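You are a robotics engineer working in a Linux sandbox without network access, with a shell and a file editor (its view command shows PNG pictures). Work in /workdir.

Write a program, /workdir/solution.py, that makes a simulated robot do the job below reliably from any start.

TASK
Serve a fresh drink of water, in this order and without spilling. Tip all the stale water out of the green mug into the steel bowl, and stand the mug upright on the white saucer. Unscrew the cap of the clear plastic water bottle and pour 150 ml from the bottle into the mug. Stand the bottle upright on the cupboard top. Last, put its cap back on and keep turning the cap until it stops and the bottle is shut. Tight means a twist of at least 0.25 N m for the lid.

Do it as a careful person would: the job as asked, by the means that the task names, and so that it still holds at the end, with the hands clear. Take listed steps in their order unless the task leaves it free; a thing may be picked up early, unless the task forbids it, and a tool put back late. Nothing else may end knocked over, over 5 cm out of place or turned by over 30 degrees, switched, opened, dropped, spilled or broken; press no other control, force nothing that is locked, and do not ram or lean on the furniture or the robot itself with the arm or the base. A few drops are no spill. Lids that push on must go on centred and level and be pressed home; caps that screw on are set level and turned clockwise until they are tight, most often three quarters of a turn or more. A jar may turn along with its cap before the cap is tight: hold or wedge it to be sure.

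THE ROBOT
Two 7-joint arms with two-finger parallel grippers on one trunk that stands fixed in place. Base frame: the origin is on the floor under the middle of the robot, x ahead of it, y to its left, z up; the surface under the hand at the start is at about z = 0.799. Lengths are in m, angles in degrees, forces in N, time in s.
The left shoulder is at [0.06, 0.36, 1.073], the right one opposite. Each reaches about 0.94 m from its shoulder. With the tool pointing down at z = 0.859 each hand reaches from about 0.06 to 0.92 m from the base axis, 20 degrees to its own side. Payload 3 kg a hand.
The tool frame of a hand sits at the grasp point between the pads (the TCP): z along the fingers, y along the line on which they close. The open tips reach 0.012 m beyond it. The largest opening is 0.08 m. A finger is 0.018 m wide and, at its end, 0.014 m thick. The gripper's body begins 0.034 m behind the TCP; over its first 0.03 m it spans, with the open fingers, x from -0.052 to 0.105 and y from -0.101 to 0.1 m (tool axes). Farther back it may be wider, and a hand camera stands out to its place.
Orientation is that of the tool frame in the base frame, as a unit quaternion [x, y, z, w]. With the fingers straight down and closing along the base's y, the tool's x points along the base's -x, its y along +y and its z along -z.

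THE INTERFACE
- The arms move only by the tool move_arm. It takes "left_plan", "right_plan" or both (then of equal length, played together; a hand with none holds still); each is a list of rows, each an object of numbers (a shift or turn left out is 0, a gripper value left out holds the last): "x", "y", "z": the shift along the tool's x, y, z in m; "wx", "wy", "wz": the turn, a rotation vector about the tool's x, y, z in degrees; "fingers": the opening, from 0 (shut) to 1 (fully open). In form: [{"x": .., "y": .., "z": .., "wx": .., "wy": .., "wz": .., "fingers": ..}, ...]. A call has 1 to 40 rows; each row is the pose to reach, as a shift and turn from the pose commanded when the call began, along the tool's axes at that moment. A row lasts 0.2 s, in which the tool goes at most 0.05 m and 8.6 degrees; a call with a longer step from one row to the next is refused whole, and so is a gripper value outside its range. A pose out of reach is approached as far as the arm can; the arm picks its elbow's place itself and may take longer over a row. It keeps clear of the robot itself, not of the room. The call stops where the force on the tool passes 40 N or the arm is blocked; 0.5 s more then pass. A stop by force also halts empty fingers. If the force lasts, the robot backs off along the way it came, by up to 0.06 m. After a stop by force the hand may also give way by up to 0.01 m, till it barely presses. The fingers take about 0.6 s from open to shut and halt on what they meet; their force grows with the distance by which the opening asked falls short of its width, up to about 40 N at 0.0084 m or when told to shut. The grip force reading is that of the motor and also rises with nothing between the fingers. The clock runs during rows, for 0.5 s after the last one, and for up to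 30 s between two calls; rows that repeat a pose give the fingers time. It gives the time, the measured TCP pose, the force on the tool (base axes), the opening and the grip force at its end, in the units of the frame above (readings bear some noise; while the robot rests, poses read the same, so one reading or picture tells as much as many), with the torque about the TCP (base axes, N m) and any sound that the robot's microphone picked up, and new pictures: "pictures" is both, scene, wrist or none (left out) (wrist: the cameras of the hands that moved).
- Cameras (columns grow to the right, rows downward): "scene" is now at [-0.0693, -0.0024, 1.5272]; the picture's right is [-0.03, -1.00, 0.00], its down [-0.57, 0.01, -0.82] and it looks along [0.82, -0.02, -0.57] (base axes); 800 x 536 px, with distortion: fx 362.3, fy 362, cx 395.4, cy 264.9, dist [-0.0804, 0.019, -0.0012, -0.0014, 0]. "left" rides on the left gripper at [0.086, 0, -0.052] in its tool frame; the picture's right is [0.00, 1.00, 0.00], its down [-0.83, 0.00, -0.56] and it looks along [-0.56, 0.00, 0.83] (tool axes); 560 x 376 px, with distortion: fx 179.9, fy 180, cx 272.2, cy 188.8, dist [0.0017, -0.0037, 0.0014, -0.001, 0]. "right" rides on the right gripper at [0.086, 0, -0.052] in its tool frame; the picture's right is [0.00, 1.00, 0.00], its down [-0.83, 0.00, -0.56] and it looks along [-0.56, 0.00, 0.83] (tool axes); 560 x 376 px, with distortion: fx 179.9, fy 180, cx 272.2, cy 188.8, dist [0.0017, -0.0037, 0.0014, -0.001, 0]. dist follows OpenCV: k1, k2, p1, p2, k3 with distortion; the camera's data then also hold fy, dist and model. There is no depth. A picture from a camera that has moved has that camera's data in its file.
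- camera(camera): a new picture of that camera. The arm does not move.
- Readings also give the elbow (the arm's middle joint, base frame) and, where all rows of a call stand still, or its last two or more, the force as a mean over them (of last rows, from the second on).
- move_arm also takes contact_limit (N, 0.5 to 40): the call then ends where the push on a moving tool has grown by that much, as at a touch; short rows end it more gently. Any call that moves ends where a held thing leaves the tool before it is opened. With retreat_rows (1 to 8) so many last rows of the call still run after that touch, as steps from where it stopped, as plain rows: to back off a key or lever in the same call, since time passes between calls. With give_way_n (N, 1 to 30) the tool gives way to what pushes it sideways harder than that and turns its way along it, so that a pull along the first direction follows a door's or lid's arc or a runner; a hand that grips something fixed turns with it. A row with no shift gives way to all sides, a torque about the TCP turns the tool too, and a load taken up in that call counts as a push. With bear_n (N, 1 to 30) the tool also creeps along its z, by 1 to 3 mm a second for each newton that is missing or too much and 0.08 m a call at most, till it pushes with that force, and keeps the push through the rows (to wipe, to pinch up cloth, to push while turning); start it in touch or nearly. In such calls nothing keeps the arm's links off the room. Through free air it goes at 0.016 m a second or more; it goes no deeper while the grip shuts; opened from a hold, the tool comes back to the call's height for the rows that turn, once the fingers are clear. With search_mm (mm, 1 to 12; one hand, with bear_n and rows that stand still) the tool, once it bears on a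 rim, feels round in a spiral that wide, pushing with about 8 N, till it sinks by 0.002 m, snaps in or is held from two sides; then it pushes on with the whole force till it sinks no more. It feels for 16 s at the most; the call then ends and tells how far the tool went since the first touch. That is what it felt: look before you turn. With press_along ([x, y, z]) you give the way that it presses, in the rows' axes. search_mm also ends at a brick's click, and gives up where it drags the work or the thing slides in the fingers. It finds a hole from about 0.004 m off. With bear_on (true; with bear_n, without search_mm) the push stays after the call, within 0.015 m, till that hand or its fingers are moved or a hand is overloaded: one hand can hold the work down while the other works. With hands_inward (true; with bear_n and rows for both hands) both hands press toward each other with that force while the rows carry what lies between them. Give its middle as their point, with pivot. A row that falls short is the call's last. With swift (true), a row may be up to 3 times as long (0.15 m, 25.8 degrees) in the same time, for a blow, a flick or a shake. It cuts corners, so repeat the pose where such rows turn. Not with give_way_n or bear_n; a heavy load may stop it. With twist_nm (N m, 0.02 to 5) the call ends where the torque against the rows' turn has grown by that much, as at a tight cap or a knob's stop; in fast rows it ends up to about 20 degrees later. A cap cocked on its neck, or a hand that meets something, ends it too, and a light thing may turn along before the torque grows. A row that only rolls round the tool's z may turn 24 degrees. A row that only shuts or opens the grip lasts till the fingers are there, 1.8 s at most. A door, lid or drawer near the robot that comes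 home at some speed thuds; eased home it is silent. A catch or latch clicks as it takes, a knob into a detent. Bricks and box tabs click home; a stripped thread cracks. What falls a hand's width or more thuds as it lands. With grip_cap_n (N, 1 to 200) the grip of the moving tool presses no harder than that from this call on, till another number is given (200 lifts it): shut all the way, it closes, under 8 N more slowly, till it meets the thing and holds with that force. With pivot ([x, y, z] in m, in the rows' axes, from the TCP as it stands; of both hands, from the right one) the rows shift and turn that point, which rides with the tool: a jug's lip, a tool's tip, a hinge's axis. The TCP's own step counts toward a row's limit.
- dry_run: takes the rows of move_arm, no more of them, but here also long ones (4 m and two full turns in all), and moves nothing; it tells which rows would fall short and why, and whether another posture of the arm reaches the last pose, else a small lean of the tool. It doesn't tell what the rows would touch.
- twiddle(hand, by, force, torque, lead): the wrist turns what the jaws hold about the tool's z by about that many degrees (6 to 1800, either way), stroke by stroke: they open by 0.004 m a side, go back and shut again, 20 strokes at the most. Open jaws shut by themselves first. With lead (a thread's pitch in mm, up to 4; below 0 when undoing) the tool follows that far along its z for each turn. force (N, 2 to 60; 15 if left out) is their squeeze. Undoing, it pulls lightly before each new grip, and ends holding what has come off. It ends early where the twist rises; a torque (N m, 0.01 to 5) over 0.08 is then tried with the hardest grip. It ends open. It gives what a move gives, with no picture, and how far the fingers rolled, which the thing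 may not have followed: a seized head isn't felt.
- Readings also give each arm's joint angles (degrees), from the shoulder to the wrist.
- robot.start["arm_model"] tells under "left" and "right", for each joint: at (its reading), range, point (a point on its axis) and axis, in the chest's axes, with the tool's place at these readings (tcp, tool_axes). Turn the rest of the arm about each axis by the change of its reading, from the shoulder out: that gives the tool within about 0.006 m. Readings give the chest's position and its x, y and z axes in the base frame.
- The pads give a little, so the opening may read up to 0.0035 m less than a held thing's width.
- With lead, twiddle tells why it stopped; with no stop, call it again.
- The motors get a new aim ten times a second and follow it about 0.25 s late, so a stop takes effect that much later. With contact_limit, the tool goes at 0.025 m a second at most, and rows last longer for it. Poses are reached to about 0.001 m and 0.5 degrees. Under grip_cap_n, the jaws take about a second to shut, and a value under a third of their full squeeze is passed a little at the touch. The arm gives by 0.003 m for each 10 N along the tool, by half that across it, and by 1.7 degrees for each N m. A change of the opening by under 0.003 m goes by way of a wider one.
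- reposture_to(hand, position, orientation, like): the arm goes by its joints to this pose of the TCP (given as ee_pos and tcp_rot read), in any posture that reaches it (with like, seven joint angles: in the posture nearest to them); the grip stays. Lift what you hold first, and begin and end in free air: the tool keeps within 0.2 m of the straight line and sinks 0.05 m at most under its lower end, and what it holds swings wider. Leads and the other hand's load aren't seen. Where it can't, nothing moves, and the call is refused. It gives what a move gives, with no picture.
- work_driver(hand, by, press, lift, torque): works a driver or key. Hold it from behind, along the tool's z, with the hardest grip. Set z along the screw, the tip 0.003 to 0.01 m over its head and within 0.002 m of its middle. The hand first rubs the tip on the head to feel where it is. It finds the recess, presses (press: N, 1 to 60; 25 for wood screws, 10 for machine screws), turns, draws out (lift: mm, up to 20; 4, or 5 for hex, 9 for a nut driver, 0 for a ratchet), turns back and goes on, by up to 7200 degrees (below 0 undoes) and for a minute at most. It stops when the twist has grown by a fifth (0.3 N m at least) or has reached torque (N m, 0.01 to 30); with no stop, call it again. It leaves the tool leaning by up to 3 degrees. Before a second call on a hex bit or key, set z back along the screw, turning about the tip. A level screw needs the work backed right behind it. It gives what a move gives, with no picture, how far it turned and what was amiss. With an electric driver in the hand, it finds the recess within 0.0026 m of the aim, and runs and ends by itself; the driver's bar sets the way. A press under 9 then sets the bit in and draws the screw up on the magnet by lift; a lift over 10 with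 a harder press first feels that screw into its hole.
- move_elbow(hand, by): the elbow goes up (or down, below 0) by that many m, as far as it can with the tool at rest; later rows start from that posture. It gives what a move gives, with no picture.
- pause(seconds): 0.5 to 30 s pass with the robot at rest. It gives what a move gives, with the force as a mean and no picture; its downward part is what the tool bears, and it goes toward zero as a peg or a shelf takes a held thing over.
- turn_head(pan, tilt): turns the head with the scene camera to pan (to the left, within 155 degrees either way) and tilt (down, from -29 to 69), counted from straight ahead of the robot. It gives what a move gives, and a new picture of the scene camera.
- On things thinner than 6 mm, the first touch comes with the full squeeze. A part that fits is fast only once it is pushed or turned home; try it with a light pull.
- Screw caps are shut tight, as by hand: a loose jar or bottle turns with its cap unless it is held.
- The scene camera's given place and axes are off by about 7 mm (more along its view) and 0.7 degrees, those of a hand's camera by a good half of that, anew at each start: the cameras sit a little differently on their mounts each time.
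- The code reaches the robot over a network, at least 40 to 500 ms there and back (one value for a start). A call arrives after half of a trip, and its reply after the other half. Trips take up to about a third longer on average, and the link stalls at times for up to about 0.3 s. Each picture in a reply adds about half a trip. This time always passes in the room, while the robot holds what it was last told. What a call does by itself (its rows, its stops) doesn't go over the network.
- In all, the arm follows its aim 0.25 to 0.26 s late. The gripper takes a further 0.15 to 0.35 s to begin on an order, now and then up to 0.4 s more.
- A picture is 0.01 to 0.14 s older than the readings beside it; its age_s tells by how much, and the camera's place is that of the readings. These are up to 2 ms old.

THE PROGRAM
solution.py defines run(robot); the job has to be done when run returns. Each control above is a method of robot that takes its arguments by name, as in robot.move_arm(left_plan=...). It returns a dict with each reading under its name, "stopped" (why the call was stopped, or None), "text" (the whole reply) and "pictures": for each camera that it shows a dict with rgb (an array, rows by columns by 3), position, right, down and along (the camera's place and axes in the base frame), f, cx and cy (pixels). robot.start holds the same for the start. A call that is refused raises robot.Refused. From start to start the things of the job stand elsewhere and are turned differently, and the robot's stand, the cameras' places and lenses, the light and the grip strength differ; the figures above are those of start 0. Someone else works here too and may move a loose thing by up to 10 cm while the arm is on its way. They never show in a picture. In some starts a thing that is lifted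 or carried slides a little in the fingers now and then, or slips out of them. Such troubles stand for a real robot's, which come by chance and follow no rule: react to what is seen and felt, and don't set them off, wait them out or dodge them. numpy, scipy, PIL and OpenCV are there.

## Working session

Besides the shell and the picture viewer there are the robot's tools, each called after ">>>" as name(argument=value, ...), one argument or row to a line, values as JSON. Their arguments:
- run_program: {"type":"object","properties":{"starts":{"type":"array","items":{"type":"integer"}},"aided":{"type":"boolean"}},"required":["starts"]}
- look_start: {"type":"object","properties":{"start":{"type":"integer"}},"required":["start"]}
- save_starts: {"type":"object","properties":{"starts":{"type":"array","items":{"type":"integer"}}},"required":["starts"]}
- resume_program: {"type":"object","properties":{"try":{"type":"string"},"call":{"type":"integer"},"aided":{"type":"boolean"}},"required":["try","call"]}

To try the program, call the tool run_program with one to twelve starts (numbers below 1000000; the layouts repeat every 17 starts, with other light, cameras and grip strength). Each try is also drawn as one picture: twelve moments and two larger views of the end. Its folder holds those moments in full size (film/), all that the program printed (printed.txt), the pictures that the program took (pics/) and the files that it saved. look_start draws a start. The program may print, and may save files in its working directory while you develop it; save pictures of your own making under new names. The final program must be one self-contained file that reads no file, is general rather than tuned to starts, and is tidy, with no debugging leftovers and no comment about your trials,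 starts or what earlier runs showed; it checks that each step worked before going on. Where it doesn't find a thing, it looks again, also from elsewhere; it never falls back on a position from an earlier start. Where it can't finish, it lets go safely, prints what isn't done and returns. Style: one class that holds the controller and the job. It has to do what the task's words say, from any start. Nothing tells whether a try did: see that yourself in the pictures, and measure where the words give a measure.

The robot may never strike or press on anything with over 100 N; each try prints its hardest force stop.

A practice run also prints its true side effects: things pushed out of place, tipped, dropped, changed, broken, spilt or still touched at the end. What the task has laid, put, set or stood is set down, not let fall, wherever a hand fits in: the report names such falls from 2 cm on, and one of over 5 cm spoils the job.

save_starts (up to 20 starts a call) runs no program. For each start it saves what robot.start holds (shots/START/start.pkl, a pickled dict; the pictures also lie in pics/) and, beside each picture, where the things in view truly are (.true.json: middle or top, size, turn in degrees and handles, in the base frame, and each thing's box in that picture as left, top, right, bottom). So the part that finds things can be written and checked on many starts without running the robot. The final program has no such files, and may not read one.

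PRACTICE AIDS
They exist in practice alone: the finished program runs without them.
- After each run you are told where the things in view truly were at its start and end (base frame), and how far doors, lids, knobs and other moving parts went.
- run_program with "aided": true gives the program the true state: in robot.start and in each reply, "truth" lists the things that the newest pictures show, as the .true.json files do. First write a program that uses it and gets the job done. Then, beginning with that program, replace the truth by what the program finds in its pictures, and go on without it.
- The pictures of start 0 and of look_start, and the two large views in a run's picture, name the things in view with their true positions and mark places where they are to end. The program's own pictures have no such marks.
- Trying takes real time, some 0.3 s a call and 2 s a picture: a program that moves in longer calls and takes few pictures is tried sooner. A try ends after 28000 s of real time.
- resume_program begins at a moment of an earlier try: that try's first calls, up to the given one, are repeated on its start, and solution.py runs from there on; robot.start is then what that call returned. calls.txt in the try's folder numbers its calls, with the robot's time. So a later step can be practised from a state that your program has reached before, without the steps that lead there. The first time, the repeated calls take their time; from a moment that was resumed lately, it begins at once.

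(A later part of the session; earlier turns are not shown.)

```bash
cd /workdir/dev; sed -n 1,420p job.py
```

```text
"""Serve a fresh drink of water with a two-armed robot."""
import itertools
import math
from types import SimpleNamespace

import cv2
import numpy as np
from scipy.ndimage import binary_closing, binary_opening, find_objects, gaussian_filter1d, label, maximum_filter
from scipy.spatial.transform import Rotation

TABLE = 0.80                # height of the cupboard top
HIGH = 1.2                  # a tool this high is clear of all that stands there
LOOKOUTS = ((0.68, 0.06, 0.27), (0.72, 0.06, 0.4), (0.78, -0.02, 0.2), (0.66, 0.12, 0.34))    # x, y, hands aside
ROW_TIME = 0.2
NEWTON_PER_ML = 0.00981
DRINK_ML = 150
DRIBBLE_ML = 3               # what still runs out while the bottle is raised again
TIGHT_NM = 0.5
ATTEMPTS = 10
OTHER = {'left': 'right', 'right': 'left'}
OUTWARD = {'left': 1, 'right': -1}
CAMERAS = ('left', 'right', 'scene')
LOOSE = ('mug', 'bottle', 'saucer', 'bowl')

# Things as upright cylinders: offset along the heading, radius, height.
SHAPES = {
    'mug': [(0, 0.040, 0.095), (0.052, 0.012, 0.087), (0.066, 0.012, 0.087)],
    'bottle': [(0, 0.033, 0.15), (0, 0.024, 0.18), (0, 0.017, 0.216)],
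    'bowl': [(0, 0.082, 0.071)],
    'saucer': [(0, 0.075, 0.02)],
    'kettle': [(0, 0.115, 0.05), (0, 0.085, 0.24), (0.09, 0.022, 0.205), (0.12, 0.022, 0.205)],
}
LIPS = {'mug': (0.039, 0.095), 'bottle': (0.012, 0.213)}    # radius, height
CAP_SEAT = np.array([0, 0, 0.203, 0])       # the tight cap's edge above the bottle's foot
MOST_SLIDE = {'mug': 0.009, 'bottle': 0.04}     # beyond this the thing is gripped anew
WELL = 0.006                # height of the saucer's well
ML_PER_DEGREE = 20          # what the bottle gives for each further degree of tilt
WEIGHING_ML = 16            # scatter of a weighing that lasts one second

# What the cameras go by: the rims of flat things (material, radius, height),
# the curves of handles (material, radii, heights), the least fit that counts,
# and the outline of an open finger's pad in a plane across the hand camera's view.
RIMS = {'saucer': ('plain', 0.0755, 0.02), 'bowl': ('plain', 0.081, 0.0685), 'kettle': ('dark', 0.058, 0.214)}
HANDLES = {
    'mug': ('green', (0.05, 0.06, 0.068, 0.072, 0.071, 0.066, 0.058), (0.081, 0.079, 0.072, 0.06, 0.048, 0.037, 0.027)),
    'kettle': ('dark', (0.09, 0.105, 0.122, 0.124, 0.124, 0.11), (0.198, 0.195, 0.17, 0.13, 0.09, 0.063)),
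}
LEAST_FIT = {'mug': 0.3, 'saucer': 0.3, 'bowl': 0.25, 'kettle': 0.3, 'cap': 0.4, 'label': 0.4,
             'label top': 0.2, 'neck': 0.12}
THIN = ('label', 'label top', 'neck')       # marks that are fine lines
PAD = np.array([(0.0391, 0.0302), (0.0494, 0.0302), (0.0567, 0.044),
                (0.0501, 0.0544), (0.0417, 0.0544), (0.0367, 0.04)])
PAD_DEPTH = 0.095

# Carried things and the hand as spheres: x, y, z, radius.
RING = [(math.cos(a), math.sin(a)) for a in np.arange(10) * math.pi / 5]
LOADS = {
    'mug': [(0, 0, 0.039, 0.039), (0, 0, 0.056, 0.039)]
    + [(0.06, 0, z, 0.016) for z in (0.03, 0.05, 0.07)]
    + [(0.038 * c, 0.038 * s, z, 0.002) for c, s in RING for z in (0.002, 0.093)],
    'bottle': [(0, 0, z, 0.032) for z in (0.032, 0.06, 0.09, 0.12)]
    + [(0, 0, 0.15, 0.025), (0, 0, 0.175, 0.019), (0, 0, 0.198, 0.015)]
    + [(0.03 * c, 0.03 * s, 0.002, 0.002) for c, s in RING],
    'cap': [(0, 0, 0.008, 0.016)],
}
HAND = (
    [(0, y, -0.064, 0.03) for y in np.linspace(-0.072, 0.072, 7)]
    + [(x, y, -0.048, 0.015) for x in (-0.008, 0.008) for y in (-0.088, 0.088)]
    + [(-0.032, 0, -0.05, 0.02), (-0.032, 0, -0.075, 0.02)]
    + [(0.09, 0, -0.06, 0.03), (0.05, 0, -0.075, 0.02)]
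    + [(0, 0, z, 0.046) for z in (-0.125, -0.16, -0.2, -0.24)]
    + [(0, y, -0.125, 0.028) for y in (-0.065, 0.065)]
)
FINGER = [(0.007, 0.003, 0.010), (0.011, -0.014, 0.012), (0.016, -0.028, 0.013)]


def shift(x=0.0, y=0.0, z=0.0):
    pose = np.eye(4)
    pose[:3, 3] = x, y, z
    return pose


def turn(axis, degrees):
    pose = np.eye(4)
    pose[:3, :3] = Rotation.from_euler(axis, degrees, degrees=True).as_matrix()
    return pose


def frame(place):
    """Upright frames for places: x, y, height above the cupboard top, heading."""
    place = np.asarray(place, float)
    angle = np.radians(place[..., 3])
    poses = np.zeros(place.shape[:-1] + (4, 4))
    poses[..., 0, 0] = poses[..., 1, 1] = np.cos(angle)
    poses[..., 1, 0] = np.sin(angle)
    poses[..., 0, 1] = -np.sin(angle)
    poses[..., 2, 2] = poses[..., 3, 3] = 1
    poses[..., :3, 3] = place[..., :3] + (0, 0, TABLE)
    return poses


def toward(degrees):
    return np.stack([np.cos(np.radians(degrees)), np.sin(np.radians(degrees))], -1)


def bearing(vector):
    return np.degrees(np.arctan2(vector[..., 1], vector[..., 0]))


def wrap(degrees):
    return (degrees + 180) % 360 - 180


def ramp(values, low, high):
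    return np.clip((values - low) / (high - low), 0, 1)


def lattice(reach, step):
    """Offsets out to that reach along x, y and z."""
    counts = np.round(np.divide(reach, step))
    return np.stack(np.meshgrid(*[np.arange(-n, n + 1) * step for n in counts], indexing='ij'), -1)


def climb(rate, centre, reach, step):
    """The point near the centre that rates highest, found on ever finer lattices."""
    while step > 0.0002:
        points = centre + lattice(reach, step).reshape(-1, 3)
        centre = points[rate(points, step).argmax()]
        reach, step = 1.5 * step * np.sign(reach), step / 2
    return centre


SIDEWAYS = turn('y', 90) @ turn('z', 180)       # fingers ahead, camera on top
DOWNWARD = turn('y', 180)                       # fingers down, camera behind
MUG_GRIP = shift(-0.007, 0, 0.07) @ turn('y', 3) @ SIDEWAYS
BOTTLE_GRIP = shift(-0.001, 0, 0.07) @ SIDEWAYS
LIFT = np.array([0, 0, 0.025, 0])               # how high things are carried
CAP_GRIP = shift(0, 0, 0.013) @ DOWNWARD


class Waiter:
    """Sees, plans, moves, and does the job with that.

    A step that does not work raises RuntimeError; the job then frees the
    hands, looks again and goes on from what it finds.
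    """

    def __init__(self, robot):
        self.robot = robot
        self.readings = dict(robot.start)
        self.arms = {hand: self.arm_model(hand) for hand in OTHER}
        self.holds = {hand: self.hold(DOWNWARD) for hand in OTHER}
        self.places = {}        # thing: x, y, height of its foot, heading
        self.fixtures = [(0.8, 0, 0.3, 0.8, 0, TABLE + 0.27)]       # further obstacles, the cupboard first
        self.front = None       # x of the cupboard's front edge
        self.random = np.random.default_rng(0)
        self.mug_emptied = False
        self.poured = 0.0
        self.cap = 'tight'      # or 'loose', or 'off'
        self.doubts = {}        # thing: covariance of its x and y
        self.lookouts = itertools.cycle(LOOKOUTS)
        self.aside = None       # how far to the side of a spot a hand stands to watch it
        self.opened = None      # how cap and bottle stood when they parted
        self.mounts = {}        # camera: how far it sits from its given place
        self.woods = {}         # camera: the colour of the cupboard top in its pictures
        self.overview = None    # the views and obstacles of the last survey

    # ------------------------------------------------------------ kinematics

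    def arm_model(self, hand):
        model = self.robot.start['arm_model'][hand]
        chest = np.array(self.robot.start['chest position'])
        axes = np.array(model['axis']) / np.linalg.norm(model['axis'], axis=1)[:, None]
        cross = np.cross(np.eye(3), axes[:, None])
        tool = shift(*(chest + model['tcp']))
        tool[:3, :3] = Rotation.from_matrix(np.transpose(model['tool_axes'])).as_matrix()
        low, high = np.radians(model['range']).T
        return SimpleNamespace(zero=np.radians(model['at']), axes=axes, cross=cross, tool=tool,
                               points=chest + model['point'], low=low, high=high)

    def shoulder(self, hand):
        return self.arms[hand].points[0, :2]

    def forward(self, hand, joints):
        """Tool poses, joint axes and joint places for many postures at once."""
        arm = self.arms[hand]
        angle = (joints - arm.zero)[..., None, None]
        turns = np.eye(3) + np.sin(angle) * arm.cross + (1 - np.cos(angle)) * (arm.cross @ arm.cross)
        links = np.tile(np.eye(4), (len(joints), 7, 1, 1))
        links[..., :3, :3] = turns
        links[..., :3, 3] = arm.points - (turns @ arm.points[..., None])[..., 0]
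        for k in range(1, 7):
            links[:, k] = links[:, k - 1] @ links[:, k]
        axes = (links[..., :3, :3] @ arm.axes[..., None])[..., 0]
        points = (links[..., :3, :3] @ arm.points[..., None])[..., 0] + links[..., :3, 3]
        return links[:, 6] @ arm.tool, axes, points

    def solve(self, hand, pose, joints, rounds):
        """Least joint motion to a pose, as the arm does it; also which postures got there."""
        arm = self.arms[hand]
        for _ in range(rounds):
            tools, axes, points = self.forward(hand, joints)
            twist = tools[:, :3, :3] @ pose[:3, :3].T
            spin = (twist - twist.swapaxes(1, 2))[:, (1, 2, 0), (2, 0, 1)]
            error = np.hstack([pose[:3, 3] - tools[:, :3, 3], 0.15 * spin])
            size = np.linalg.norm(error, axis=1) + (np.trace(twist, axis1=1, axis2=2) < 1) * 0.1
            if size.max() < 0.0003:
                break
            jacobian = np.concatenate([np.cross(axes, tools[:, None, :3, 3] - points), 0.3 * axes], 2)
            damping = (1e-5 + 0.1 * size ** 2)[:, None, None] * np.eye(6)
            step = jacobian @ np.linalg.solve(jacobian.swapaxes(1, 2) @ jacobian + damping, error[..., None])
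            joints = np.clip(joints + step[..., 0], arm.low, arm.high)
        return joints, size < 0.002

    def arm_spheres(self, hand, joints):
        _, axes, points = self.forward(hand, joints)
        elbow, wrist, plate = points[:, 3], points[:, 4], -OUTWARD[hand] * axes[:, 5]
        forearm = [wrist + share * (elbow - wrist) for share in (0, 0.25, 0.5, 0.75, 1)]
        centres = forearm + [wrist + 0.075 * plate, forearm[1] + 0.06 * plate, (wrist + points[:, 6]) / 2]
        return np.stack(centres, 1), np.array([0.06, 0.06, 0.06, 0.065, 0.085, 0.055, 0.045, 0.05])

    # ------------------------------------------------------------- clearance

    @staticmethod
    def hold(grip, opening=0.08, name=None, heading=0.0):
        """How a hand stands to a frame, and the thing in that frame that it carries, if any."""
        fingers = [(0, side * (opening / 2 + y), z, r) for y, z, r in FINGER for side in (-1, 1)]
        load = None
        if name:
            load = np.array(LOADS[name])
            seen = np.linalg.inv(grip) @ turn('z', heading)
            load[:, :3] = load[:, :3] @ seen[:3, :3].T + seen[:3, 3]
        return SimpleNamespace(grip=grip, opening=opening, name=name, heading=heading,
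                               spheres=np.array(HAND + fingers), load=load, seat=None, slide=0.0)

    def body(self, hand, loaded=True):
        """An arm, its hand and its load as they stand: centres and radii of spheres."""
        links, radii = self.arm_spheres(hand, self.joints(hand))
        spheres = self.hold(DOWNWARD, self.width(hand)).spheres
        if loaded and self.holds[hand].name:
            spheres = np.vstack([spheres, self.holds[hand].load])
        return np.vstack([links[0], self.centres(self.pose(hand), spheres)]), np.r_[radii, spheres[:, 3]]

    def blocks(self, ignore=()):
        """Obstacles as rounded boxes: x, y, half length, half width, rounding, top."""
        blocks = list(self.fixtures)
        for name, (x, y, foot, heading) in self.places.items():
            if name in SHAPES and name not in ignore:
                blocks += [(*((x, y) + offset * toward(heading)), 0, 0, radius, TABLE + foot + height)
                           for offset, radius, height in SHAPES[name]]
        return np.array(blocks)

    @staticmethod
    def centres(poses, spheres):
        return spheres[:, :3] @ poses[..., :3, :3].swapaxes(-1, -2) + poses[..., None, :3, 3]

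    @staticmethod
    def gap(centres, radii, blocks):
        x, y, z = (centres[..., None, k] for k in range(3))
        beside = np.hypot(np.maximum(np.abs(x - blocks[:, 0]) - blocks[:, 2], 0),
                          np.maximum(np.abs(y - blocks[:, 1]) - blocks[:, 3], 0)) - blocks[:, 4]
        above = z - blocks[:, 5]
        apart = np.hypot(np.maximum(beside, 0), np.maximum(above, 0)) + np.minimum(np.maximum(beside, above), 0)
        return (apart.min(-1) - radii).min(-1)

    def clearance(self, poses, hold, ignore=()):
        """Free space round the hand and its load at each tool pose. The load may stand."""
        blocks = self.blocks((*ignore, hold.name))
        blocks[0, 5] -= 0.01
        gap = self.gap(self.centres(poses, hold.spheres), hold.spheres[:, 3], blocks)
        if hold.name:
            blocks[0, 5] -= 0.02
            gap = np.minimum(gap, self.gap(self.centres(poses, hold.load), hold.load[:, 3], blocks))
        return gap

    @staticmethod
    def crowding(gap):
        return (np.maximum(0.03 - gap, 0) / 0.03) ** 2

    def strain(self, hand, poses, joints, ignore=()):
        """For each starting posture, how hard the arm finds a path; infinite if it cannot follow."""
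        arm, blocks, spheres = self.arms[hand], self.blocks(ignore), self.holds[hand].spheres
        others, other_radii = self.body(OTHER[hand], loaded=False)
        costs, alive = np.full(len(joints), np.inf), np.arange(len(joints))
        worst = np.zeros(len(joints))
        for pose in self.spread(poses, 0.04, 12):
            joints, reached = self.solve(hand, pose, joints, 8)
            centres, radii = self.arm_spheres(hand, joints)
            apart = np.linalg.norm(centres[:, :, None] - others, axis=-1) - other_radii - radii[:, None]
            hands = np.linalg.norm(self.centres(pose, spheres)[:, None] - others, axis=-1) - other_radii - spheres[:, 3:]
            gap = np.minimum(self.gap(centres, radii, blocks), np.minimum(apart.min((1, 2)), hands.min()) - 0.01)
            margin = np.degrees(np.minimum(joints - arm.low, arm.high - joints).min(1))
            elbow = centres[:, 4] - arm.points[0]
            awkward = 3 * np.maximum(0.2 - elbow[:, 2], 0) + 3 * np.maximum(-OUTWARD[hand] * elbow[:, 1] - 0.1, 0)
            worst = np.maximum(worst, np.maximum(1 - margin / 15, 0) ** 2 + 2 * self.crowding(gap) + awkward)
            keep = reached & (gap > 0)
            joints, alive, worst = joints[keep], alive[keep], worst[keep]
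            if not len(alive):
                break
        costs[alive] = worst
        return costs

    def best_posture(self, hand, poses, ignore=()):
        """The posture at the first pose from which the whole path is easiest, and its strain."""
        arm, now = self.arms[hand], self.joints(hand)
        seeds = self.random.uniform(arm.low, arm.high, (90, 7))
        seeds[:, :3] = np.radians(self.random.uniform((-60, 0, -80), (60, 70, 80), (90, 3)))
        joints, reached = self.solve(hand, poses[0], np.vstack([now, seeds]), 40)
        joints = joints[reached]
        if not len(joints):
            return None, np.inf
        costs = self.strain(hand, poses, joints, ignore) + 0.03 * np.abs(joints - now).sum(1)
        return joints[costs.argmin()], costs.min()

    # ----------------------------------------------------------------- paths

    @staticmethod
    def spread(poses, step, degrees):
        """The poses with enough others between them."""
        path = [poses[0]]
        for first, second in zip(poses[:-1], poses[1:]):
            change = np.linalg.inv(first) @ second
            spin = Rotation.from_matrix(change[:3, :3]).as_rotvec()
            count = math.ceil(max(np.linalg.norm(change[:3, 3]) / step,
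                                  np.degrees(np.linalg.norm(spin)) / degrees) - 1e-3)
            for share in np.arange(1, count + 1) / max(count, 1):
                part = shift(*(share * change[:3, 3]))
                part[:3, :3] = Rotation.from_rotvec(share * spin).as_matrix()
                path.append(first @ part)

    def route(self, hold, start, goal):
        """Tool poses of a low, short and free way between two places, or None."""
        start, goal = np.asarray(start, float), np.asarray(goal, float)
        lowest = min(start[2], goal[2])
        heights = sorted({max(h, lowest) for h in (0, 0.045, 0.1, 0.15, 0.25, start[2], goal[2])})
        detours = [(0, 0)] + [d * toward(a) for d in (0.06, 0.13, 0.2) for a in range(0, 360, 45)]
        ways = []
        for height, detour, share in itertools.product(heights, detours, (0.5, 0, 1)):
            up, over = start.copy(), goal.copy()
            up[2], over[2] = max(start[2], height), max(goal[2], height)
            via = (up + over) / 2 + (*detour, 0, (share - 0.5) * (goal[3] - start[3]))
            ways.append((start, up, via, over, goal))
        ways = np.array(ways)
        efforts = np.linalg.norm(np.diff(ways, axis=1) * (1, 1, 1, 0.001), axis=-1).sum(1)
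        if hold.name:
            efforts += 3 * ways[:, 2, 2] + 3 * np.maximum(self.front + 0.02 - ways[:, 2, 0], 0)
        least = min(0.005, self.clearance(frame([start, goal]) @ hold.grip, hold).min() - 0.002)
        best, best_cost = None, np.inf
        for k in np.argsort(efforts, kind='stable'):
            if efforts[k] >= best_cost:
                break
            along = np.r_[0, np.cumsum(np.linalg.norm(np.diff(ways[k], axis=0) * (1, 1, 1, 0.002), axis=1))]
            marks = np.unique(np.r_[along, np.arange(0, along[-1], 0.02)].round(4))
            poses = frame(np.stack([np.interp(marks, along, column) for column in ways[k].T], 1)) @ hold.grip
            gaps = self.clearance(poses, hold)
            cost = efforts[k] + 0.1 * self.crowding(gaps).sum()
            if gaps.min() >= least and cost < best_cost:
                best, best_cost = poses, cost
        return best

    def overhead(self, hand, hold, place):
        """The place from which the hand comes down to this one: high, and at an easy reach."""
        tool = (frame(place) @ hold.grip)[:3, 3]
        ray = tool[:2] - self.shoulder(hand)
        reach = np.linalg.norm(ray)
        return place + np.r_[ray * (np.clip(reach, 0.55, 0.68) / reach - 1), HIGH - tool[2], 0]

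    def tilted(self, hold, lip, heading, way, tilt):
        """Tool poses that tip the load about its lip, at x, y and heights; way 1 is to the left."""
        radius, height = LIPS[hold.name]
        places = np.stack(np.broadcast_arrays(*lip, heading), -1)
        return frame(places) @ turn('x', -way * tilt) @ shift(0, -way * radius, -height) @ hold.grip

    def tipping(self, hold, target, heading, way, tilts, sweep=0.0):
        """A pouring path with the lip as low as there is room; it comes in from sweep away."""
        heights = np.arange(0.36, 0.12, -0.005)
        spots, lows = [], []
        for tilt in tilts:
            back = sweep * (1 - math.sin(math.radians(min(tilt * 1.4, 90))))
            spots.append(target - back * toward(heading + 90 * way))
            poses = self.tilted(hold, (*spots[-1], heights), heading, way, tilt)
            free = (self.clearance(poses, hold) > 0.02) & (poses[:, 2, 3] > TABLE + 0.115)
            lows.append(heights[max(np.cumprod(free).sum() - 1, 0)])
        lows = np.maximum.accumulate(lows[::-1])[::-1]
        return np.array([self.tilted(hold, (*spot, low), heading, way, tilt)
                         for spot, low, tilt in zip(spots, lows, tilts)])

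    # ---------------------------------------------------------------- motion

    def call(self, control, **arguments):
        try:
            reply = getattr(self.robot, control)(**arguments)
        except self.robot.Refused as refusal:
            raise RuntimeError(f'{control} was refused: {refusal}') from refusal
        self.readings.update(reply)
        return reply

    def pose(self, hand):
        pose = shift(*self.readings[hand + '_ee_pos'])
        pose[:3, :3] = Rotation.from_quat(self.readings[hand + '_tcp_rot']).as_matrix()
        return pose

    def joints(self, hand):
        return np.radians([self.readings[hand + '_joint angles']])

    def width(self, hand):
        return self.readings[hand + '_gripper_width']

    @staticmethod
    def place_of(pose, hold):
        pose = pose @ np.linalg.inv(hold.grip)
        return np.r_[pose[:3, 3] - (0, 0, TABLE), bearing(pose[:3, 0])]

    def place(self, hand):
        return self.place_of(self.pose(hand), self.holds[hand])

    def move(self, hand, poses, speed=0.12, rate=35, fingers=None, **options):
        """Follow the poses; False if the arm was stopped on the way."""
        path = self.spread([self.pose(hand), *poses], speed * ROW_TIME, rate * ROW_TIME)
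```

```bash
cd /workdir/dev; sed -n 420,790p job.py
```

```text
        path = self.spread([self.pose(hand), *poses], speed * ROW_TIME, rate * ROW_TIME)
        path = path[1:] if len(path) > 1 else path
        for part in np.array_split(path, math.ceil(len(path) / 40)):
            changes = np.linalg.inv(self.pose(hand)) @ part
            spins = Rotation.from_matrix(changes[:, :3, :3]).as_rotvec(degrees=True)
            rows = [dict(zip(('x', 'y', 'z', 'wx', 'wy', 'wz'), row))
                    for row in np.hstack([changes[:, :3, 3], spins]).tolist()]
            if fingers is not None:
                rows = [dict(row, fingers=fingers / 0.08) for row in rows]
            if self.call('move_arm', **{hand + '_plan': rows}, **options)['stopped']:
                return False
        return True

    def follow(self, hand, poses, **options):
        """Follow a path through free air to its end, and check that the load is still there."""
        arrived = self.move(hand, poses, **options)
        self.check_load(hand)
        if not arrived:
            raise RuntimeError(f'the {hand} arm was stopped: {self.readings["stopped"]}')
        if np.linalg.norm(self.pose(hand)[:3, 3] - poses[-1][:3, 3]) > 0.015:
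            raise RuntimeError(f'the {hand} arm fell short')

    def can_follow(self, hand, poses):
        return self.strain(hand, [self.pose(hand), *poses], self.joints(hand), [self.holds[hand].name])[0] < np.inf

    def way_to(self, hand, goal):
        start = self.place(hand)
        return self.route(self.holds[hand], start, np.r_[goal[:3], start[3] + wrap(goal[3] - start[3])])

    def travel(self, hand, goal, above=0.0, **options):
        """Go to a place by a free way, or only as far as that way stays above a height."""
        hold, path = self.holds[hand], self.way_to(hand, goal)
        if path is None:
            raise RuntimeError(f'there is no free way for the {hand} hand')
        path = path[:max(np.sum(path[:, 2, 3] > above), 1)]
        self.follow(hand, path, fingers=None if hold.name else hold.opening, **options)

    def is_low(self, hand):
        return self.pose(hand)[2, 3] < HIGH - 0.02

    def rise(self, hand):
        if self.is_low(hand):
            self.travel(hand, self.overhead(hand, self.holds[hand], self.place(hand)))

    def reposture(self, hand, pose, joints):
        self.call('reposture_to', hand=hand, position=pose[:3, 3].tolist(), like=np.degrees(joints).tolist(),
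                  orientation=Rotation.from_matrix(pose[:3, :3]).as_quat().tolist())

    def grip(self, hand, opening):
        self.call('move_arm', **{hand + '_plan': [{'fingers': opening / 0.08}]})
        return self.width(hand)

    def weigh(self, hand, seconds):
        return -self.call('pause', seconds=seconds)[hand + '_mean force'][2]

    def carried(self, name):
        return any(hold.name == name for hold in self.holds.values())

    def check_load(self, hand):
        hold = self.holds[hand]
        if hold.name and self.width(hand) < 0.6 * hold.opening:
            self.places[hold.name] = self.place(hand) * (1, 1, 0, 1)
            self.holds[hand] = self.hold(hold.grip, min(hold.opening + 0.03, 0.08))
            raise RuntimeError(f'the {hold.name} slipped out of the fingers')

    def watch(self, hand, spot):
        """Bring a hand to where its camera sees the spot from that hand's side."""
        self.rise(hand)
        if not self.holds[hand].name:
            self.holds[hand] = self.hold(DOWNWARD)
        ray = np.array([spot[0], spot[1] + self.aside * OUTWARD[hand]]) - self.shoulder(hand)
        tool = self.shoulder(hand) + ray * min(1, 0.68 / np.linalg.norm(ray))
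        pose = frame((*tool, HIGH - TABLE, -80 * OUTWARD[hand])) @ DOWNWARD
        joints, strain = self.best_posture(hand, [pose])
        if strain == np.inf:
            raise RuntimeError(f'the {hand} hand finds no place to look from')
        self.reposture(hand, pose, joints)

#SIGHT

    # ------------------------------------------------------ taking and putting

    def plan_take(self, hand, name, grip, opening, heading, onward):
        """The way in to a grip, in a posture that also suits the onward path; or None."""
        place = np.r_[self.places[name][:3], heading]
        waiting = self.hold(grip @ shift(z=-0.06), opening)
        way_in = self.route(waiting, self.overhead(hand, waiting, place), place)
        if way_in is None:
            return None
        joints, strain = self.best_posture(hand, [*way_in, frame(place) @ grip, *onward], [name])
        if strain == np.inf:
            return None
        return SimpleNamespace(hand=hand, name=name, grip=grip, waiting=waiting, place=place,
                               entry=way_in[0], joints=joints, onward=onward, cost=strain)

    @staticmethod
    def cheapest(planner, options, tries):
        """The best plan that the planner makes of a few options: each a cost and its arguments."""
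        best = None
        for cost, *arguments in sorted(options, key=lambda option: option[0])[:tries]:
            if cost == np.inf or (best and best.cost < cost + 0.5):
                break
            plan = planner(*arguments)
            if plan:
                plan.cost += cost
                best = plan if best is None or plan.cost < best.cost else best
        return best

    def approach_gap(self, places, grip, opening, name):
        """Free space round a hand that closes in on the thing at each of the places."""
        poses = frame(places)[:, None] @ grip @ np.array([shift(z=-back) for back in (0, 0.03, 0.06)])
        return self.clearance(poses, self.hold(grip, opening), [name]).min(1)

    def aim(self, plan, exact):
        """Look again and give the place to grip the thing at, unless it was moved."""
        before = self.places[plan.name]
        if not self.look([plan.hand], plan.name) and exact:
            raise RuntimeError(f'the {plan.name} is not to be seen before the fingers')
        now = self.places[plan.name]
        if np.linalg.norm(now[:2] - plan.place[:2]) > 0.02 or abs(wrap(now[3] - before[3])) > 25:
            raise RuntimeError(f'the {plan.name} is no longer where it was')
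        return np.r_[now[:3], plan.place[3]]

    def take(self, plan, width):
        """Close in on a thing, looking on the way, and grip it where it is that wide."""
        hand, name = plan.hand, plan.name
        self.rise(hand)
        self.reposture(hand, plan.entry, plan.joints)
        self.holds[hand] = plan.waiting
        self.travel(hand, self.aim(plan, False), above=TABLE + LIPS[name][1] + 0.08)
        self.travel(hand, self.aim(plan, False), contact_limit=5)
        place = self.aim(plan, True)
        self.holds[hand] = self.hold(plan.grip, plan.waiting.opening)
        self.follow(hand, [frame(place) @ plan.grip @ shift(z=-0.045)])
        for _ in range(3):
            self.move(hand, [frame(place) @ plan.grip], speed=0.025, contact_limit=5)
            if plan.waiting.opening < width + 0.01:
                place = self.aim(plan, True)
            if np.linalg.norm(self.place(hand)[:3] - place[:3]) < 0.004:
                break
        else:
            raise RuntimeError(f'the fingers do not get round the {name}')
        self.close(hand, name, width)

    def close(self, hand, name, width):
        """Shut the fingers on the standing thing between them."""
        if abs(self.grip(hand, 0) - width) > 0.004:
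            raise RuntimeError(f'the fingers did not close on the {name}')
        place = self.place(hand)
        heading = self.places[name][3] if name in HANDLES else place[3]
        self.holds[hand] = self.hold(self.holds[hand].grip, width, name, heading - place[3])
        self.places[name] = np.r_[place[:2], self.places[name][2], heading]

    def reseat(self, hand):
        """Measure how the load has slid since it was lifted, allow for that, and give the new part of it."""
        old = self.holds[hand]
        seat = None if old.seat is None else self.seat(hand, old.seat - (0, 0, 0.014), (0, 0.002, 0.02))
        if seat is None or seat[2] > -0.004:
            return 0.0
        new = self.holds[hand] = self.hold(shift(z=-seat[2]) @ old.grip, old.opening, old.name, old.heading)
        new.seat, new.slide = old.seat, old.slide - seat[2]
        if new.slide > MOST_SLIDE[new.name]:
            raise RuntimeError(f'the {new.name} has slid too far in the fingers')
        return -seat[2]

    def lift(self, hand):
        """Raise the load to carrying height, and check that it hangs there."""
        self.holds[hand].seat = self.seat(hand, np.zeros(3), (0.007, 0.004, 0))
        for _ in range(3):
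            self.follow(hand, [frame(self.place(hand) * (1, 1, 0, 1) + LIFT) @ self.holds[hand].grip], speed=0.04)
            if not self.reseat(hand):
                break
        if self.weigh(hand, 1) < 1.5:
            raise RuntimeError(f'the {self.holds[hand].name} did not come up with the hand')

    def carry(self, hand, goals):
        """Take the load to the first of the goals, each a path, that the arm can follow to its end."""
        for path in goals:
            way = self.way_to(hand, self.place_of(path[0], self.holds[hand]))
            if way is not None and self.can_follow(hand, [*way, *path]):
                self.follow(hand, way)
                return path
        raise RuntimeError(f'the {self.holds[hand].name} cannot be brought where it is needed')

    def undisturbed(self, hand, name):
        """Whether the load still sits as it did, and the thing that it is taken to stands where it stood."""
        before = self.places[name]
        if not self.look([OTHER[hand]], name):
            raise RuntimeError(f'the {name} is not to be seen')
        return not self.reseat(hand) and np.linalg.norm(self.places[name][:2] - before[:2]) < 0.006

    def carry_to(self, hand, name, goals):
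        """Carry the load to a thing, and after it if it has been moved meanwhile."""
        for _ in range(4):
            path = self.carry(hand, goals(hand, self.holds[hand]))
            if self.undisturbed(hand, name):
                return path
        raise RuntimeError(f'the {name} does not stay in one place')

    def set_down(self, hand, level=0.0):
        """Lower the load straight down until it stands, and its weight is off the hand."""
        hold, place = self.holds[hand], self.place(hand)
        place[2] = level - 0.008
        reached = self.move(hand, [frame(place) @ hold.grip], speed=0.015, contact_limit=3)
        self.check_load(hand)
        if reached or self.place(hand)[2] > level + 0.035:
            raise RuntimeError(f'the {hold.name} did not come to stand')
        self.move(hand, [shift(z=-0.001) @ self.pose(hand)])
        self.places[hold.name] = self.place(hand) * (1, 1, 0, 1) + (0, 0, level, hold.heading)
        self.doubts[hold.name] = 0.003 ** 2 * np.eye(2)

    def put_down(self, hand, place):
        """Stand the load on the cupboard top at that place, or else at the nearest with room."""
        hold, (spots, _) = self.holds[hand], self.spots('bottle' if self.holds[hand].name == 'bottle' else 'mug')
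        spots = np.vstack([place[:2], spots[np.argsort(np.linalg.norm(spots - place[:2], axis=1))]])
        places = np.c_[spots, np.zeros(len(spots)), np.full(len(spots), place[3])]
        places = places[self.clearance(frame(places) @ hold.grip, hold) > 0.002]
        self.carry(hand, ([frame(each + LIFT) @ hold.grip] for each in places[:30]))
        self.set_down(hand)

    def let_go(self, hand):
        """Open the fingers and draw the hand back from what was between them, as far as there is room."""
        hold = self.holds[hand]
        hold = self.holds[hand] = self.hold(hold.grip, min(hold.opening + 0.03 * bool(hold.name), 0.08))
        self.grip(hand, hold.opening)
        poses = np.array([self.pose(hand) @ shift(z=-back) for back in (0.06, 0.04, 0.02, 0)])
        self.move(hand, [poses[np.minimum(self.clearance(poses, hold), 0.003).argmax()]], speed=0.06)

    def spots(self, name):
        """Places near the front edge with room for the thing, and how much room each has."""
        spots = np.array(list(itertools.product(self.front + np.arange(0.04, 0.2, 0.012),
                                                np.arange(-0.2, 0.4, 0.012))))
        centres = np.c_[spots, np.full(len(spots), TABLE)][:, None]
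        room = self.gap(centres, SHAPES[name][0][1], self.blocks([name])[1:])
        keep = (room > 0.008) & self.is_bare(spots, name)
        room = np.minimum(room, spots[:, 0] - self.front - SHAPES[name][0][1] + 0.015)
        return spots[keep], room[keep]

    # --------------------------------------------------------------- the mug

    def mug_pours(self, hand, hold):
        """Ways to tip the mug over the bowl, the nearest to its middle first."""
        ray = self.places['bowl'][:2] - self.shoulder(hand)
        way = -OUTWARD[hand]
        for short, swing in itertools.product((0.01, 0.025, 0.04), (25, 45, 0)):
            if np.linalg.norm(ray) - short < 0.935:
                heading = bearing(ray) - way * swing
                lip = self.places['bowl'][:2] - short * toward(bearing(ray)) - 0.012 * toward(heading + 90 * way)
                path = self.tipping(hold, lip, heading, way, np.arange(0, 121, 10))
                if path[-1, 2, 3] < TABLE + 0.25:
                    yield path

    def saucer_paths(self, hand, hold):
        """Ways down on to the saucer, the roomiest first."""
        saucer = self.places['saucer']
        swings = np.arange(-15, 76, 5)
        headings = bearing(saucer[:2] - self.shoulder(hand)) + OUTWARD[hand] * swings
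        places = np.stack(np.broadcast_arrays(*saucer[:2], WELL, headings), 1)
        gaps = np.minimum(self.approach_gap(places + (0, 0, 0.02, 0), hold.grip, 0.08, 'mug'),
                          self.clearance(frame(places) @ hold.grip, hold, ['saucer']))
        costs = self.crowding(gaps) + 0.002 * np.abs(swings - 30)
        return [frame([places[k] + (0, 0, 0.035, 0), places[k]]) @ hold.grip
                for k in np.argsort(costs) if gaps[k] > 0.004]

    def mug_onward(self, hand, hold, place):
        """The whole path of the gripped mug, by way of the bowl to the saucer; or None."""
        path, place = [], place + LIFT
        if not self.mug_emptied:
            pour = next(self.mug_pours(hand, hold), None)
            if pour is None:
                return None
            over_bowl = self.place_of(pour[0], hold)
            way = self.route(hold, place, over_bowl)
            if way is None:
                return None
            path, place = [*way, *pour, *pour[::-1]], over_bowl
        for descent in self.saucer_paths(hand, hold)[:3]:
            way = self.route(hold, place, self.place_of(descent[0], hold))
            if way is not None:
                return [*path, *way, *descent]
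        return None

    def side_costs(self, hand, places):
        """How well the mug can be gripped from the side at these places and headings."""
        gaps = self.approach_gap(places, MUG_GRIP, 0.08, 'mug')
        rays = places[:, :2] - self.shoulder(hand)
        swings = OUTWARD[hand] * wrap(places[:, 3] - bearing(rays))
        return np.where(gaps > 0.008, self.crowding(gaps) + ((swings - 25) / 70) ** 2, np.inf)

    def plan_mug_grip(self, hand, most_cost):
        """A grip round the mug's body with the handle on the far side, or None."""
        def planner(place):
            onward = self.mug_onward(hand, self.hold(MUG_GRIP, 0.078, 'mug', mug[3] - place[3]), place)
            return onward and self.plan_take(hand, 'mug', MUG_GRIP, 0.08, place[3], onward)

        mug = self.places['mug']
        turns = np.arange(-56, 57, 7.0)
        places = np.stack(np.broadcast_arrays(*mug[:3], wrap(mug[3] + turns)), 1)
        costs = self.side_costs(hand, places) + (turns / 100) ** 2
        return self.cheapest(planner, [option for option in zip(costs, places) if option[0] < most_cost], 4)

    def plan_pinch(self, goal):
        """A pinch on the rim from above that takes the mug to the goal, or None."""
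        def planner(hand, grip, place):
            hold = self.hold(grip, 0.006, 'mug', mug[3] - place[3])
            way = self.route(hold, place + LIFT, place + change + LIFT)
            plan = way is not None and self.plan_take(hand, 'mug', grip, 0.036, place[3], way)
            if plan:
                plan.cost += 5 * np.ptp(way[:, 2, 3])
            return plan

        mug = self.places['mug']
        change = np.r_[goal[:2] - mug[:2], -mug[2], wrap(goal[3] - mug[3])]
        options = []
        for hand, lean, side in itertools.product(OTHER, (0, 20), (-1, 1)):
            grip = shift(0, side * 0.0365, 0.071) @ turn('y', -lean) @ DOWNWARD
            headings = np.arange(-240, 240, 15.0)
            headings = headings[np.abs(wrap(headings + side * 90 - mug[3])) > 45]
            places = np.stack(np.broadcast_arrays(*mug[:3], headings), 1)
            both = np.stack([places, places + change])
            gaps = np.minimum(*(self.approach_gap(each, grip, 0.036, 'mug') for each in both))
            wrists = (frame(both) @ grip @ shift(z=-0.21))[..., :3, 3] - self.arms[hand].points[0]
            reach = np.linalg.norm(wrists, axis=-1).max(0)
            wound = np.abs(OUTWARD[hand] * (both[..., 3] - bearing(wrists)) + 45).max(0)
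            costs = self.crowding(gaps) + 0.02 * lean + 8 * np.maximum(reach - 0.7, 0) + (wound / 200) ** 4
            costs[(gaps < 0.01) | (reach > 0.785) | (wound > 160)] = np.inf
            options += [(cost, hand, grip, place) for cost, place in zip(costs, places)]
        return self.cheapest(planner, options, 6)

    def plan_restaging(self, hand):
        """Where and how to move the mug so that this hand can grip its body, or None."""
        mug = self.places['mug']
        spots, room = self.spots('mug')
        headings = np.arange(-40, 61, 10.0) * -OUTWARD[hand]
        places = np.array([(*spot, 0, heading) for spot in spots for heading in headings]).reshape(-1, 4)
        handles = places[:, 3] + np.clip(wrap(mug[3] - places[:, 3]), -30, 30)
        goals = np.c_[places[:, :3], handles]
        standing = self.hold(np.eye(4), name='mug')
        gaps = self.gap(self.centres(frame(goals), standing.load), standing.load[:, 3], self.blocks(['mug'])[1:])
        costs = self.side_costs(hand, places) + 2 * self.crowding(gaps) + np.abs(wrap(handles - mug[3])) / 400 \
            + 2 * np.linalg.norm(places[:, :2] - mug[:2], axis=1) + 2 * (places[:, 1] > self.places['bottle'][1])
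        for _ in range(8):
            if not np.any(costs < np.inf):
                break
            k = costs.argmin()
            pinch = self.plan_pinch(goals[k])
            if pinch:
                self.places['mug'] = goals[k]
                grippable = self.plan_mug_grip(hand, 1.2)
                self.places['mug'] = mug
                if grippable:
                    return pinch
            costs[np.linalg.norm((places - places[k]) * (1, 1, 1, 0.001), axis=1) < 0.035] = np.inf
        return None

    def restage_mug(self, pinch):
        self.take(pinch, 0.006)
        self.lift(pinch.hand)
        self.carry(pinch.hand, [[frame(self.place_of(pinch.onward[-1], pinch)) @ self.holds[pinch.hand].grip]])
        self.set_down(pinch.hand)
        self.let_go(pinch.hand)
        self.look([pinch.hand], 'mug')

    def take_mug(self):
        """Get the mug's body into a hand, turning the mug first if need be; gives that hand."""
        for hand in ('right', 'left'):
            plan = self.plan_mug_grip(hand, 1.2)
            pinch = None if plan else self.plan_restaging(hand)
            if pinch:
                self.restage_mug(pinch)
                if pinch.hand != hand:
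```

```bash
cd /workdir/dev; sed -n 790,1102p job.py
```

```text
                if pinch.hand != hand:
                    self.watch(pinch.hand, self.places['mug'])
                plan = self.plan_mug_grip(hand, 3)
                if not plan:
                    raise RuntimeError('the mug still cannot be gripped from the side')
            if plan:
                self.take(plan, 0.078)
                self.lift(hand)
                self.watch(OTHER[hand], self.places['saucer'])
                return hand
        raise RuntimeError('there is no room to grip the mug')

    def empty_mug(self, hand):
        """Tip the mug far over above the bowl, and check by its weight that nothing is left."""
        self.look([OTHER[hand]])
        pour = self.carry_to(hand, 'bowl', self.mug_pours)
        self.follow(hand, pour[1:7])
        self.follow(hand, pour[7:], rate=12)
        weights = [self.weigh(hand, 3)]
        while len(weights) < 2 or weights[-1] < weights[-2] - 0.25:
            weights.append(self.weigh(hand, 3))
        self.follow(hand, pour[-2::-1])
        self.mug_emptied = True

    def mug_is_on_saucer(self):
        return np.linalg.norm(self.places['mug'][:2] - self.places['saucer'][:2]) < 0.02

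    def serve_mug(self):
        hand = self.take_mug()
        if not self.mug_emptied:
            self.empty_mug(hand)
        descent = self.carry_to(hand, 'saucer', self.saucer_paths)
        self.follow(hand, [shift(z=0.025) @ descent[-1]])
        self.set_down(hand, WELL)
        self.let_go(hand)
        if not (self.look(OTHER, 'mug') and self.mug_is_on_saucer()):
            raise RuntimeError('the mug does not stand on the saucer')
        self.rise(hand)

    # ------------------------------------------------------------ the bottle

    def bottle_costs(self, places):
        """How well the left hand can grip the bottle at these places and headings."""
        gaps = self.approach_gap(places, BOTTLE_GRIP, 0.08, 'bottle')
        swings = wrap(bearing(places[:, :2] - self.shoulder('left')) - places[:, 3])
        return np.where(gaps > 0.008, self.crowding(gaps) + ((swings - 25) / 70) ** 2, np.inf)

    def work_places(self):
        """Places where the left hand can hold the bottle and the right reaches its cap, best first."""
        bottle = self.places['bottle']
        spots, room = self.spots('bottle')
        spots, room = np.vstack([bottle[:2], spots]), np.r_[0.03, room]
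        headings = np.arange(-70, 1, 10.0)
        places = np.array([(*spot, 0, heading) for spot in spots for heading in headings])
        reach = np.linalg.norm(places[:, :2] - self.shoulder('right'), axis=1)
        costs = self.bottle_costs(places) + np.repeat(self.crowding(room - 0.015), len(headings)) \
            + 30 * np.maximum(reach - 0.73, 0) + np.linalg.norm(places[:, :2] - bottle[:2], axis=1) \
            + 2 * (places[:, 1] < self.places['mug'][1])
        costs[reach > 0.778] = np.inf
        return [places[k] for k in np.argsort(costs)[:12:3] if costs[k] < np.inf]

    def bottle_pours(self, hand, hold):
        """Paths of the bottle from upright before the mug to level with its lip over the mug."""
        mug = self.places['mug'][:2]
        for swing in (35, 20, 50, 5):
            heading = bearing(mug - self.shoulder(hand)) - swing
            yield self.tipping(hold, mug - 0.013 * toward(heading + 90), heading, 1, np.arange(0, 91, 5), sweep=0.14)

    def plan_bottle_grip(self):
        """A grip on the bottle for the left hand, with the place to open it at."""
        def planner(place, work):
            there = self.route(hold, place + LIFT, work + LIFT)
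            onward = self.route(hold, work + LIFT, self.place_of(pour[0], hold))
            if there is None or onward is None:
                return None
            path = [*there, frame(work) @ hold.grip, *onward, *pour]
            plan = self.plan_take('left', 'bottle', BOTTLE_GRIP, 0.08, place[3], path)
            if plan:
                plan.work = work
            return plan

        hold = self.hold(BOTTLE_GRIP, 0.06, 'bottle')
        pour = next(self.bottle_pours('left', hold))
        places = np.stack(np.broadcast_arrays(*self.places['bottle'][:3], np.arange(-90, 41, 10.0)), 1)
        options = [(cost + 0.1 * rank, place, work) for rank, work in enumerate(self.work_places())
                   for cost, place in zip(self.bottle_costs(places), places)]
        plan = self.cheapest(planner, options, 10)
        if plan is None:
            raise RuntimeError('there is no room to grip the bottle')
        return plan

    def stand_bottle(self, place):
        """Stand the bottle at that place, let it settle, and hold it there."""
        self.put_down('left', place)
        self.grip('left', 0.08)
        self.holds['left'] = self.hold(BOTTLE_GRIP)
        self.move('left', [frame(self.places['bottle']) @ BOTTLE_GRIP], speed=0.05)
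        self.close('left', 'bottle', 0.06)

    def hold_bottle(self):
        """Have the left hand hold the bottle, standing where the right reaches its cap."""
        if self.carried('bottle'):
            return
        self.watch('right', (self.places['bottle'] + self.places['mug']) / 2)
        plan = self.plan_bottle_grip()
        self.take(plan, 0.06)
        if np.linalg.norm(plan.work[:2] - plan.place[:2]) > 0.001:
            self.lift('left')
            self.stand_bottle(plan.work)

    def come_down(self, place, turning=0):
        """Bring the right hand to a place over the bottle, in a posture that lets it turn that far."""
        hold = self.holds['right']
        self.rise('right')
        entry = frame(self.overhead('right', hold, place)) @ hold.grip
        poses = [frame(place - (0, 0, 0.03, angle)) @ hold.grip for angle in range(0, turning + 1, 90)]
        joints, strain = self.best_posture('right', [entry, *poses], ['bottle'])
        if strain == np.inf:
            raise RuntimeError('the right hand does not reach the top of the bottle')
        self.reposture('right', entry, joints)
        self.travel('right', place)

    def grip_cap(self):
        """Close the right hand on the cap of the held bottle."""
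        place = np.r_[self.places['bottle'][:3], 45] + CAP_SEAT
        self.holds['right'] = self.hold(CAP_GRIP, 0.06)
        self.come_down(place + (0, 0, 0.035, 0))
        seen = self.bottle_top()
        if seen is None:
            raise RuntimeError('the cap is not to be seen on the bottle')
        place[:2] = (place[:2] + seen) / 2
        self.follow('right', [frame(place + LIFT) @ CAP_GRIP])
        self.move('right', [frame(place) @ CAP_GRIP], speed=0.025, contact_limit=5)
        if abs(self.grip('right', 0) - 0.031) > 0.003:
            raise RuntimeError('the fingers did not close on the cap')

    def unscrew(self):
        """Take the cap off the bottle and keep it in the right hand."""
        self.hold_bottle()
        self.grip_cap()
        self.cap = 'loose'
        for _ in range(3):
            reply = self.call('twiddle', hand='right', by=-720, force=40, lead=-3, torque=2)
            parting = self.place('right')
            if 'come off' in (reply['stopped'] or '') and self.lift_cap():
                self.opened = SimpleNamespace(cap=parting, bottle=self.places['bottle'], neck=self.bottle_top())
                return
        raise RuntimeError('the cap does not come off')

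    def lift_cap(self):
        """Pull the gripped cap up gently; whether it came free of the bottle."""
        pose = self.pose('right')
        if self.move('right', [shift(z=0.03) @ pose], speed=0.015, contact_limit=8):
            self.cap, self.holds['right'] = 'off', self.hold(CAP_GRIP, 0.031, 'cap')
            self.check_load('right')
            return True
        self.cap, self.holds['right'] = 'loose', self.hold(CAP_GRIP, 0.06)
        self.move('right', [pose], speed=0.01)
        return False

    def pour(self, path, full):
        """Tilt on along the path in steps, weighing the bottle after each, until the drink is poured."""
        before, tilt, step, doubt = self.poured, 72.5, 2.5, 0.0
        for _ in range(20):
            tilt = min(tilt + step, 90)
            self.follow('left', [path[round(tilt / 90 * (len(path) - 1))]], rate=5, speed=0.03)
            self.weigh('left', 5)
            expected = self.poured + step * ML_PER_DEGREE
            doubt += (0.5 * step * ML_PER_DEGREE + 1) ** 2
            seconds = 4 if expected < DRINK_ML - 50 else 12 if expected < DRINK_ML - 20 else 30
            weighed = before + (full - self.weigh('left', seconds)) / NEWTON_PER_ML
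            trust = doubt / (doubt + WEIGHING_ML ** 2 / seconds)
            self.poured, doubt = expected + trust * (weighed - expected), doubt * (1 - trust)
            missing = DRINK_ML - DRIBBLE_ML - self.poured
            if missing < 3 or tilt == 90:
                break
            step = min(missing, 0.6 * missing + 6, 50) / ML_PER_DEGREE

    def fill_mug(self):
        """Pour the drink, and stand the bottle where it was."""
        self.hold_bottle()
        self.watch('right', self.places['mug'])
        self.look(['right'], 'mug')
        self.lift('left')
        full = (self.weigh('left', 30) + self.weigh('left', 30)) / 2
        for _ in range(3):
            path = self.carry_to('left', 'mug', self.bottle_pours)
            self.follow('left', path[1:14], rate=20)
            ready = self.undisturbed('left', 'mug')
            if ready and self.mug_is_on_saucer():
                self.pour(self.spread(path, 1, 0.05), full)
            self.follow('left', path[13::-1], rate=20)
            if ready:
                break
        self.stand_bottle(self.places['bottle'])

    def seat_cap(self, place):
        """Lower the cap on to the neck, feeling for it if it stays on the rim; whether it sits."""
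        self.follow('right', [frame(place + (0, 0, 0.01, 0)) @ CAP_GRIP], speed=0.05)
        self.move('right', [frame(place - (0, 0, 0.008, 0)) @ CAP_GRIP], speed=0.01, contact_limit=4)
        if self.place('right')[2] > place[2] + 0.002:
            self.call('move_arm', right_plan=[{}] * 5, bear_n=8, search_mm=6)
        return abs(self.place('right')[2] - place[2] + 0.002) < 0.004

    def replace_cap(self):
        """Set the cap on the bottle and turn it into the thread without letting go."""
        if not self.carried('cap'):
            raise RuntimeError('the cap is lost')
        self.hold_bottle()
        opened = self.opened
        place = opened.cap + (self.places['bottle'] - opened.bottle) * (1, 1, 0, 0)
        self.come_down(place + (0, 0, 0.03, 0), 270)
        neck = self.bottle_top()
        if neck is not None and opened.neck is not None:
            place[:2] = opened.cap[:2] + neck - opened.neck
        if self.seat_cap(place):
            self.start_thread()
        if not self.lift_cap():
            self.turn_tight()

    def start_thread(self):
        """Turn the seated cap while pressing it down; turn it back if it jams early."""
        start = self.pose('right')
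        for quarter in range(3):
            rows = [{'wz': 10.0 * k} for k in range(1, 10)]
            if self.call('move_arm', right_plan=rows, bear_n=6, twist_nm=0.3)['stopped']:
                if quarter == 0:
                    self.move('right', [start])
                return

    def turn_tight(self):
        """Turn the gripped cap until it stops at the twist asked for."""
        for _ in range(2):
            reply = self.call('twiddle', hand='right', by=720, force=30, lead=3, torque=TIGHT_NM)
            if 'rose to the torque' in (reply['stopped'] or ''):
                self.cap = 'tight'
                return
        raise RuntimeError('the cap does not become tight')

    def tighten(self):
        self.hold_bottle()
        self.grip_cap()
        self.turn_tight()

    # --------------------------------------------------------------- the job

    def free_hand(self, hand):
        """Put down what the hand holds, unless it is the cap of the open bottle, and raise the hand."""
        hold = self.holds[hand]
        if hold.name in ('mug', 'bottle'):
            if self.place(hand)[2] > 0.01:
                self.level(hand)
                self.put_down(hand, self.places[hold.name] - (0, 0, 0, hold.heading))
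            elif self.place(hand)[2] > 0.002:
                self.set_down(hand)
        if self.is_low(hand) and not (hold.name == 'cap' and self.lift_cap()):
            self.let_go(hand)
        self.rise(hand)

    def level(self, hand):
        """Bring a tilted load upright, clear of what it was held over."""
        hold, pose = self.holds[hand], self.pose(hand)
        upright = frame(self.place(hand)) @ hold.grip
        if Rotation.from_matrix(upright[:3, :3].T @ pose[:3, :3]).magnitude() > 0.1:
            upright[:3, 3] = pose[:3, 3] + (0, 0, 0.03)
            self.follow(hand, [upright])

    def next_step(self):
        mug_stands = self.mug_emptied and self.mug_is_on_saucer()
        if mug_stands and self.poured < DRINK_ML - 12:
            return self.fill_mug if self.cap == 'off' else self.unscrew
        if self.cap != 'tight':
            return self.replace_cap if self.cap == 'off' else self.tighten
        if any(map(self.is_low, OTHER)):
            return self.clear_hands
        return None if mug_stands else self.serve_mug

    def clear_hands(self):
        self.free_hand('right')
        self.free_hand('left')
        self.survey()

    def do_job(self):
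        for _ in range(ATTEMPTS):
            try:
                self.clear_hands()
                for step in itertools.islice(iter(self.next_step, None), 12):
                    step()
                if self.next_step() is None:
                    return
            except RuntimeError as trouble:
                print('Trouble:', trouble)
        self.give_up()

    def give_up(self):
        for hand in ('right', 'left'):
            try:
                self.free_hand(hand)
                if self.holds[hand].name:
                    self.put_down(hand, self.place(hand))
                    self.let_go(hand)
                    self.rise(hand)
            except RuntimeError as trouble:
                print('Trouble:', trouble)
        undone = {'the mug is not emptied': not self.mug_emptied,
                  'the mug is not on the saucer': not (self.overview and self.mug_is_on_saucer()),
                  'the drink is not poured': self.poured < DRINK_ML - 12,
                  'the bottle is not shut': self.cap != 'tight'}
        print('Not done:', '; '.join(what for what, so in undone.items() if so) or 'the last check')


def run(robot):
    Waiter(robot).do_job()
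```

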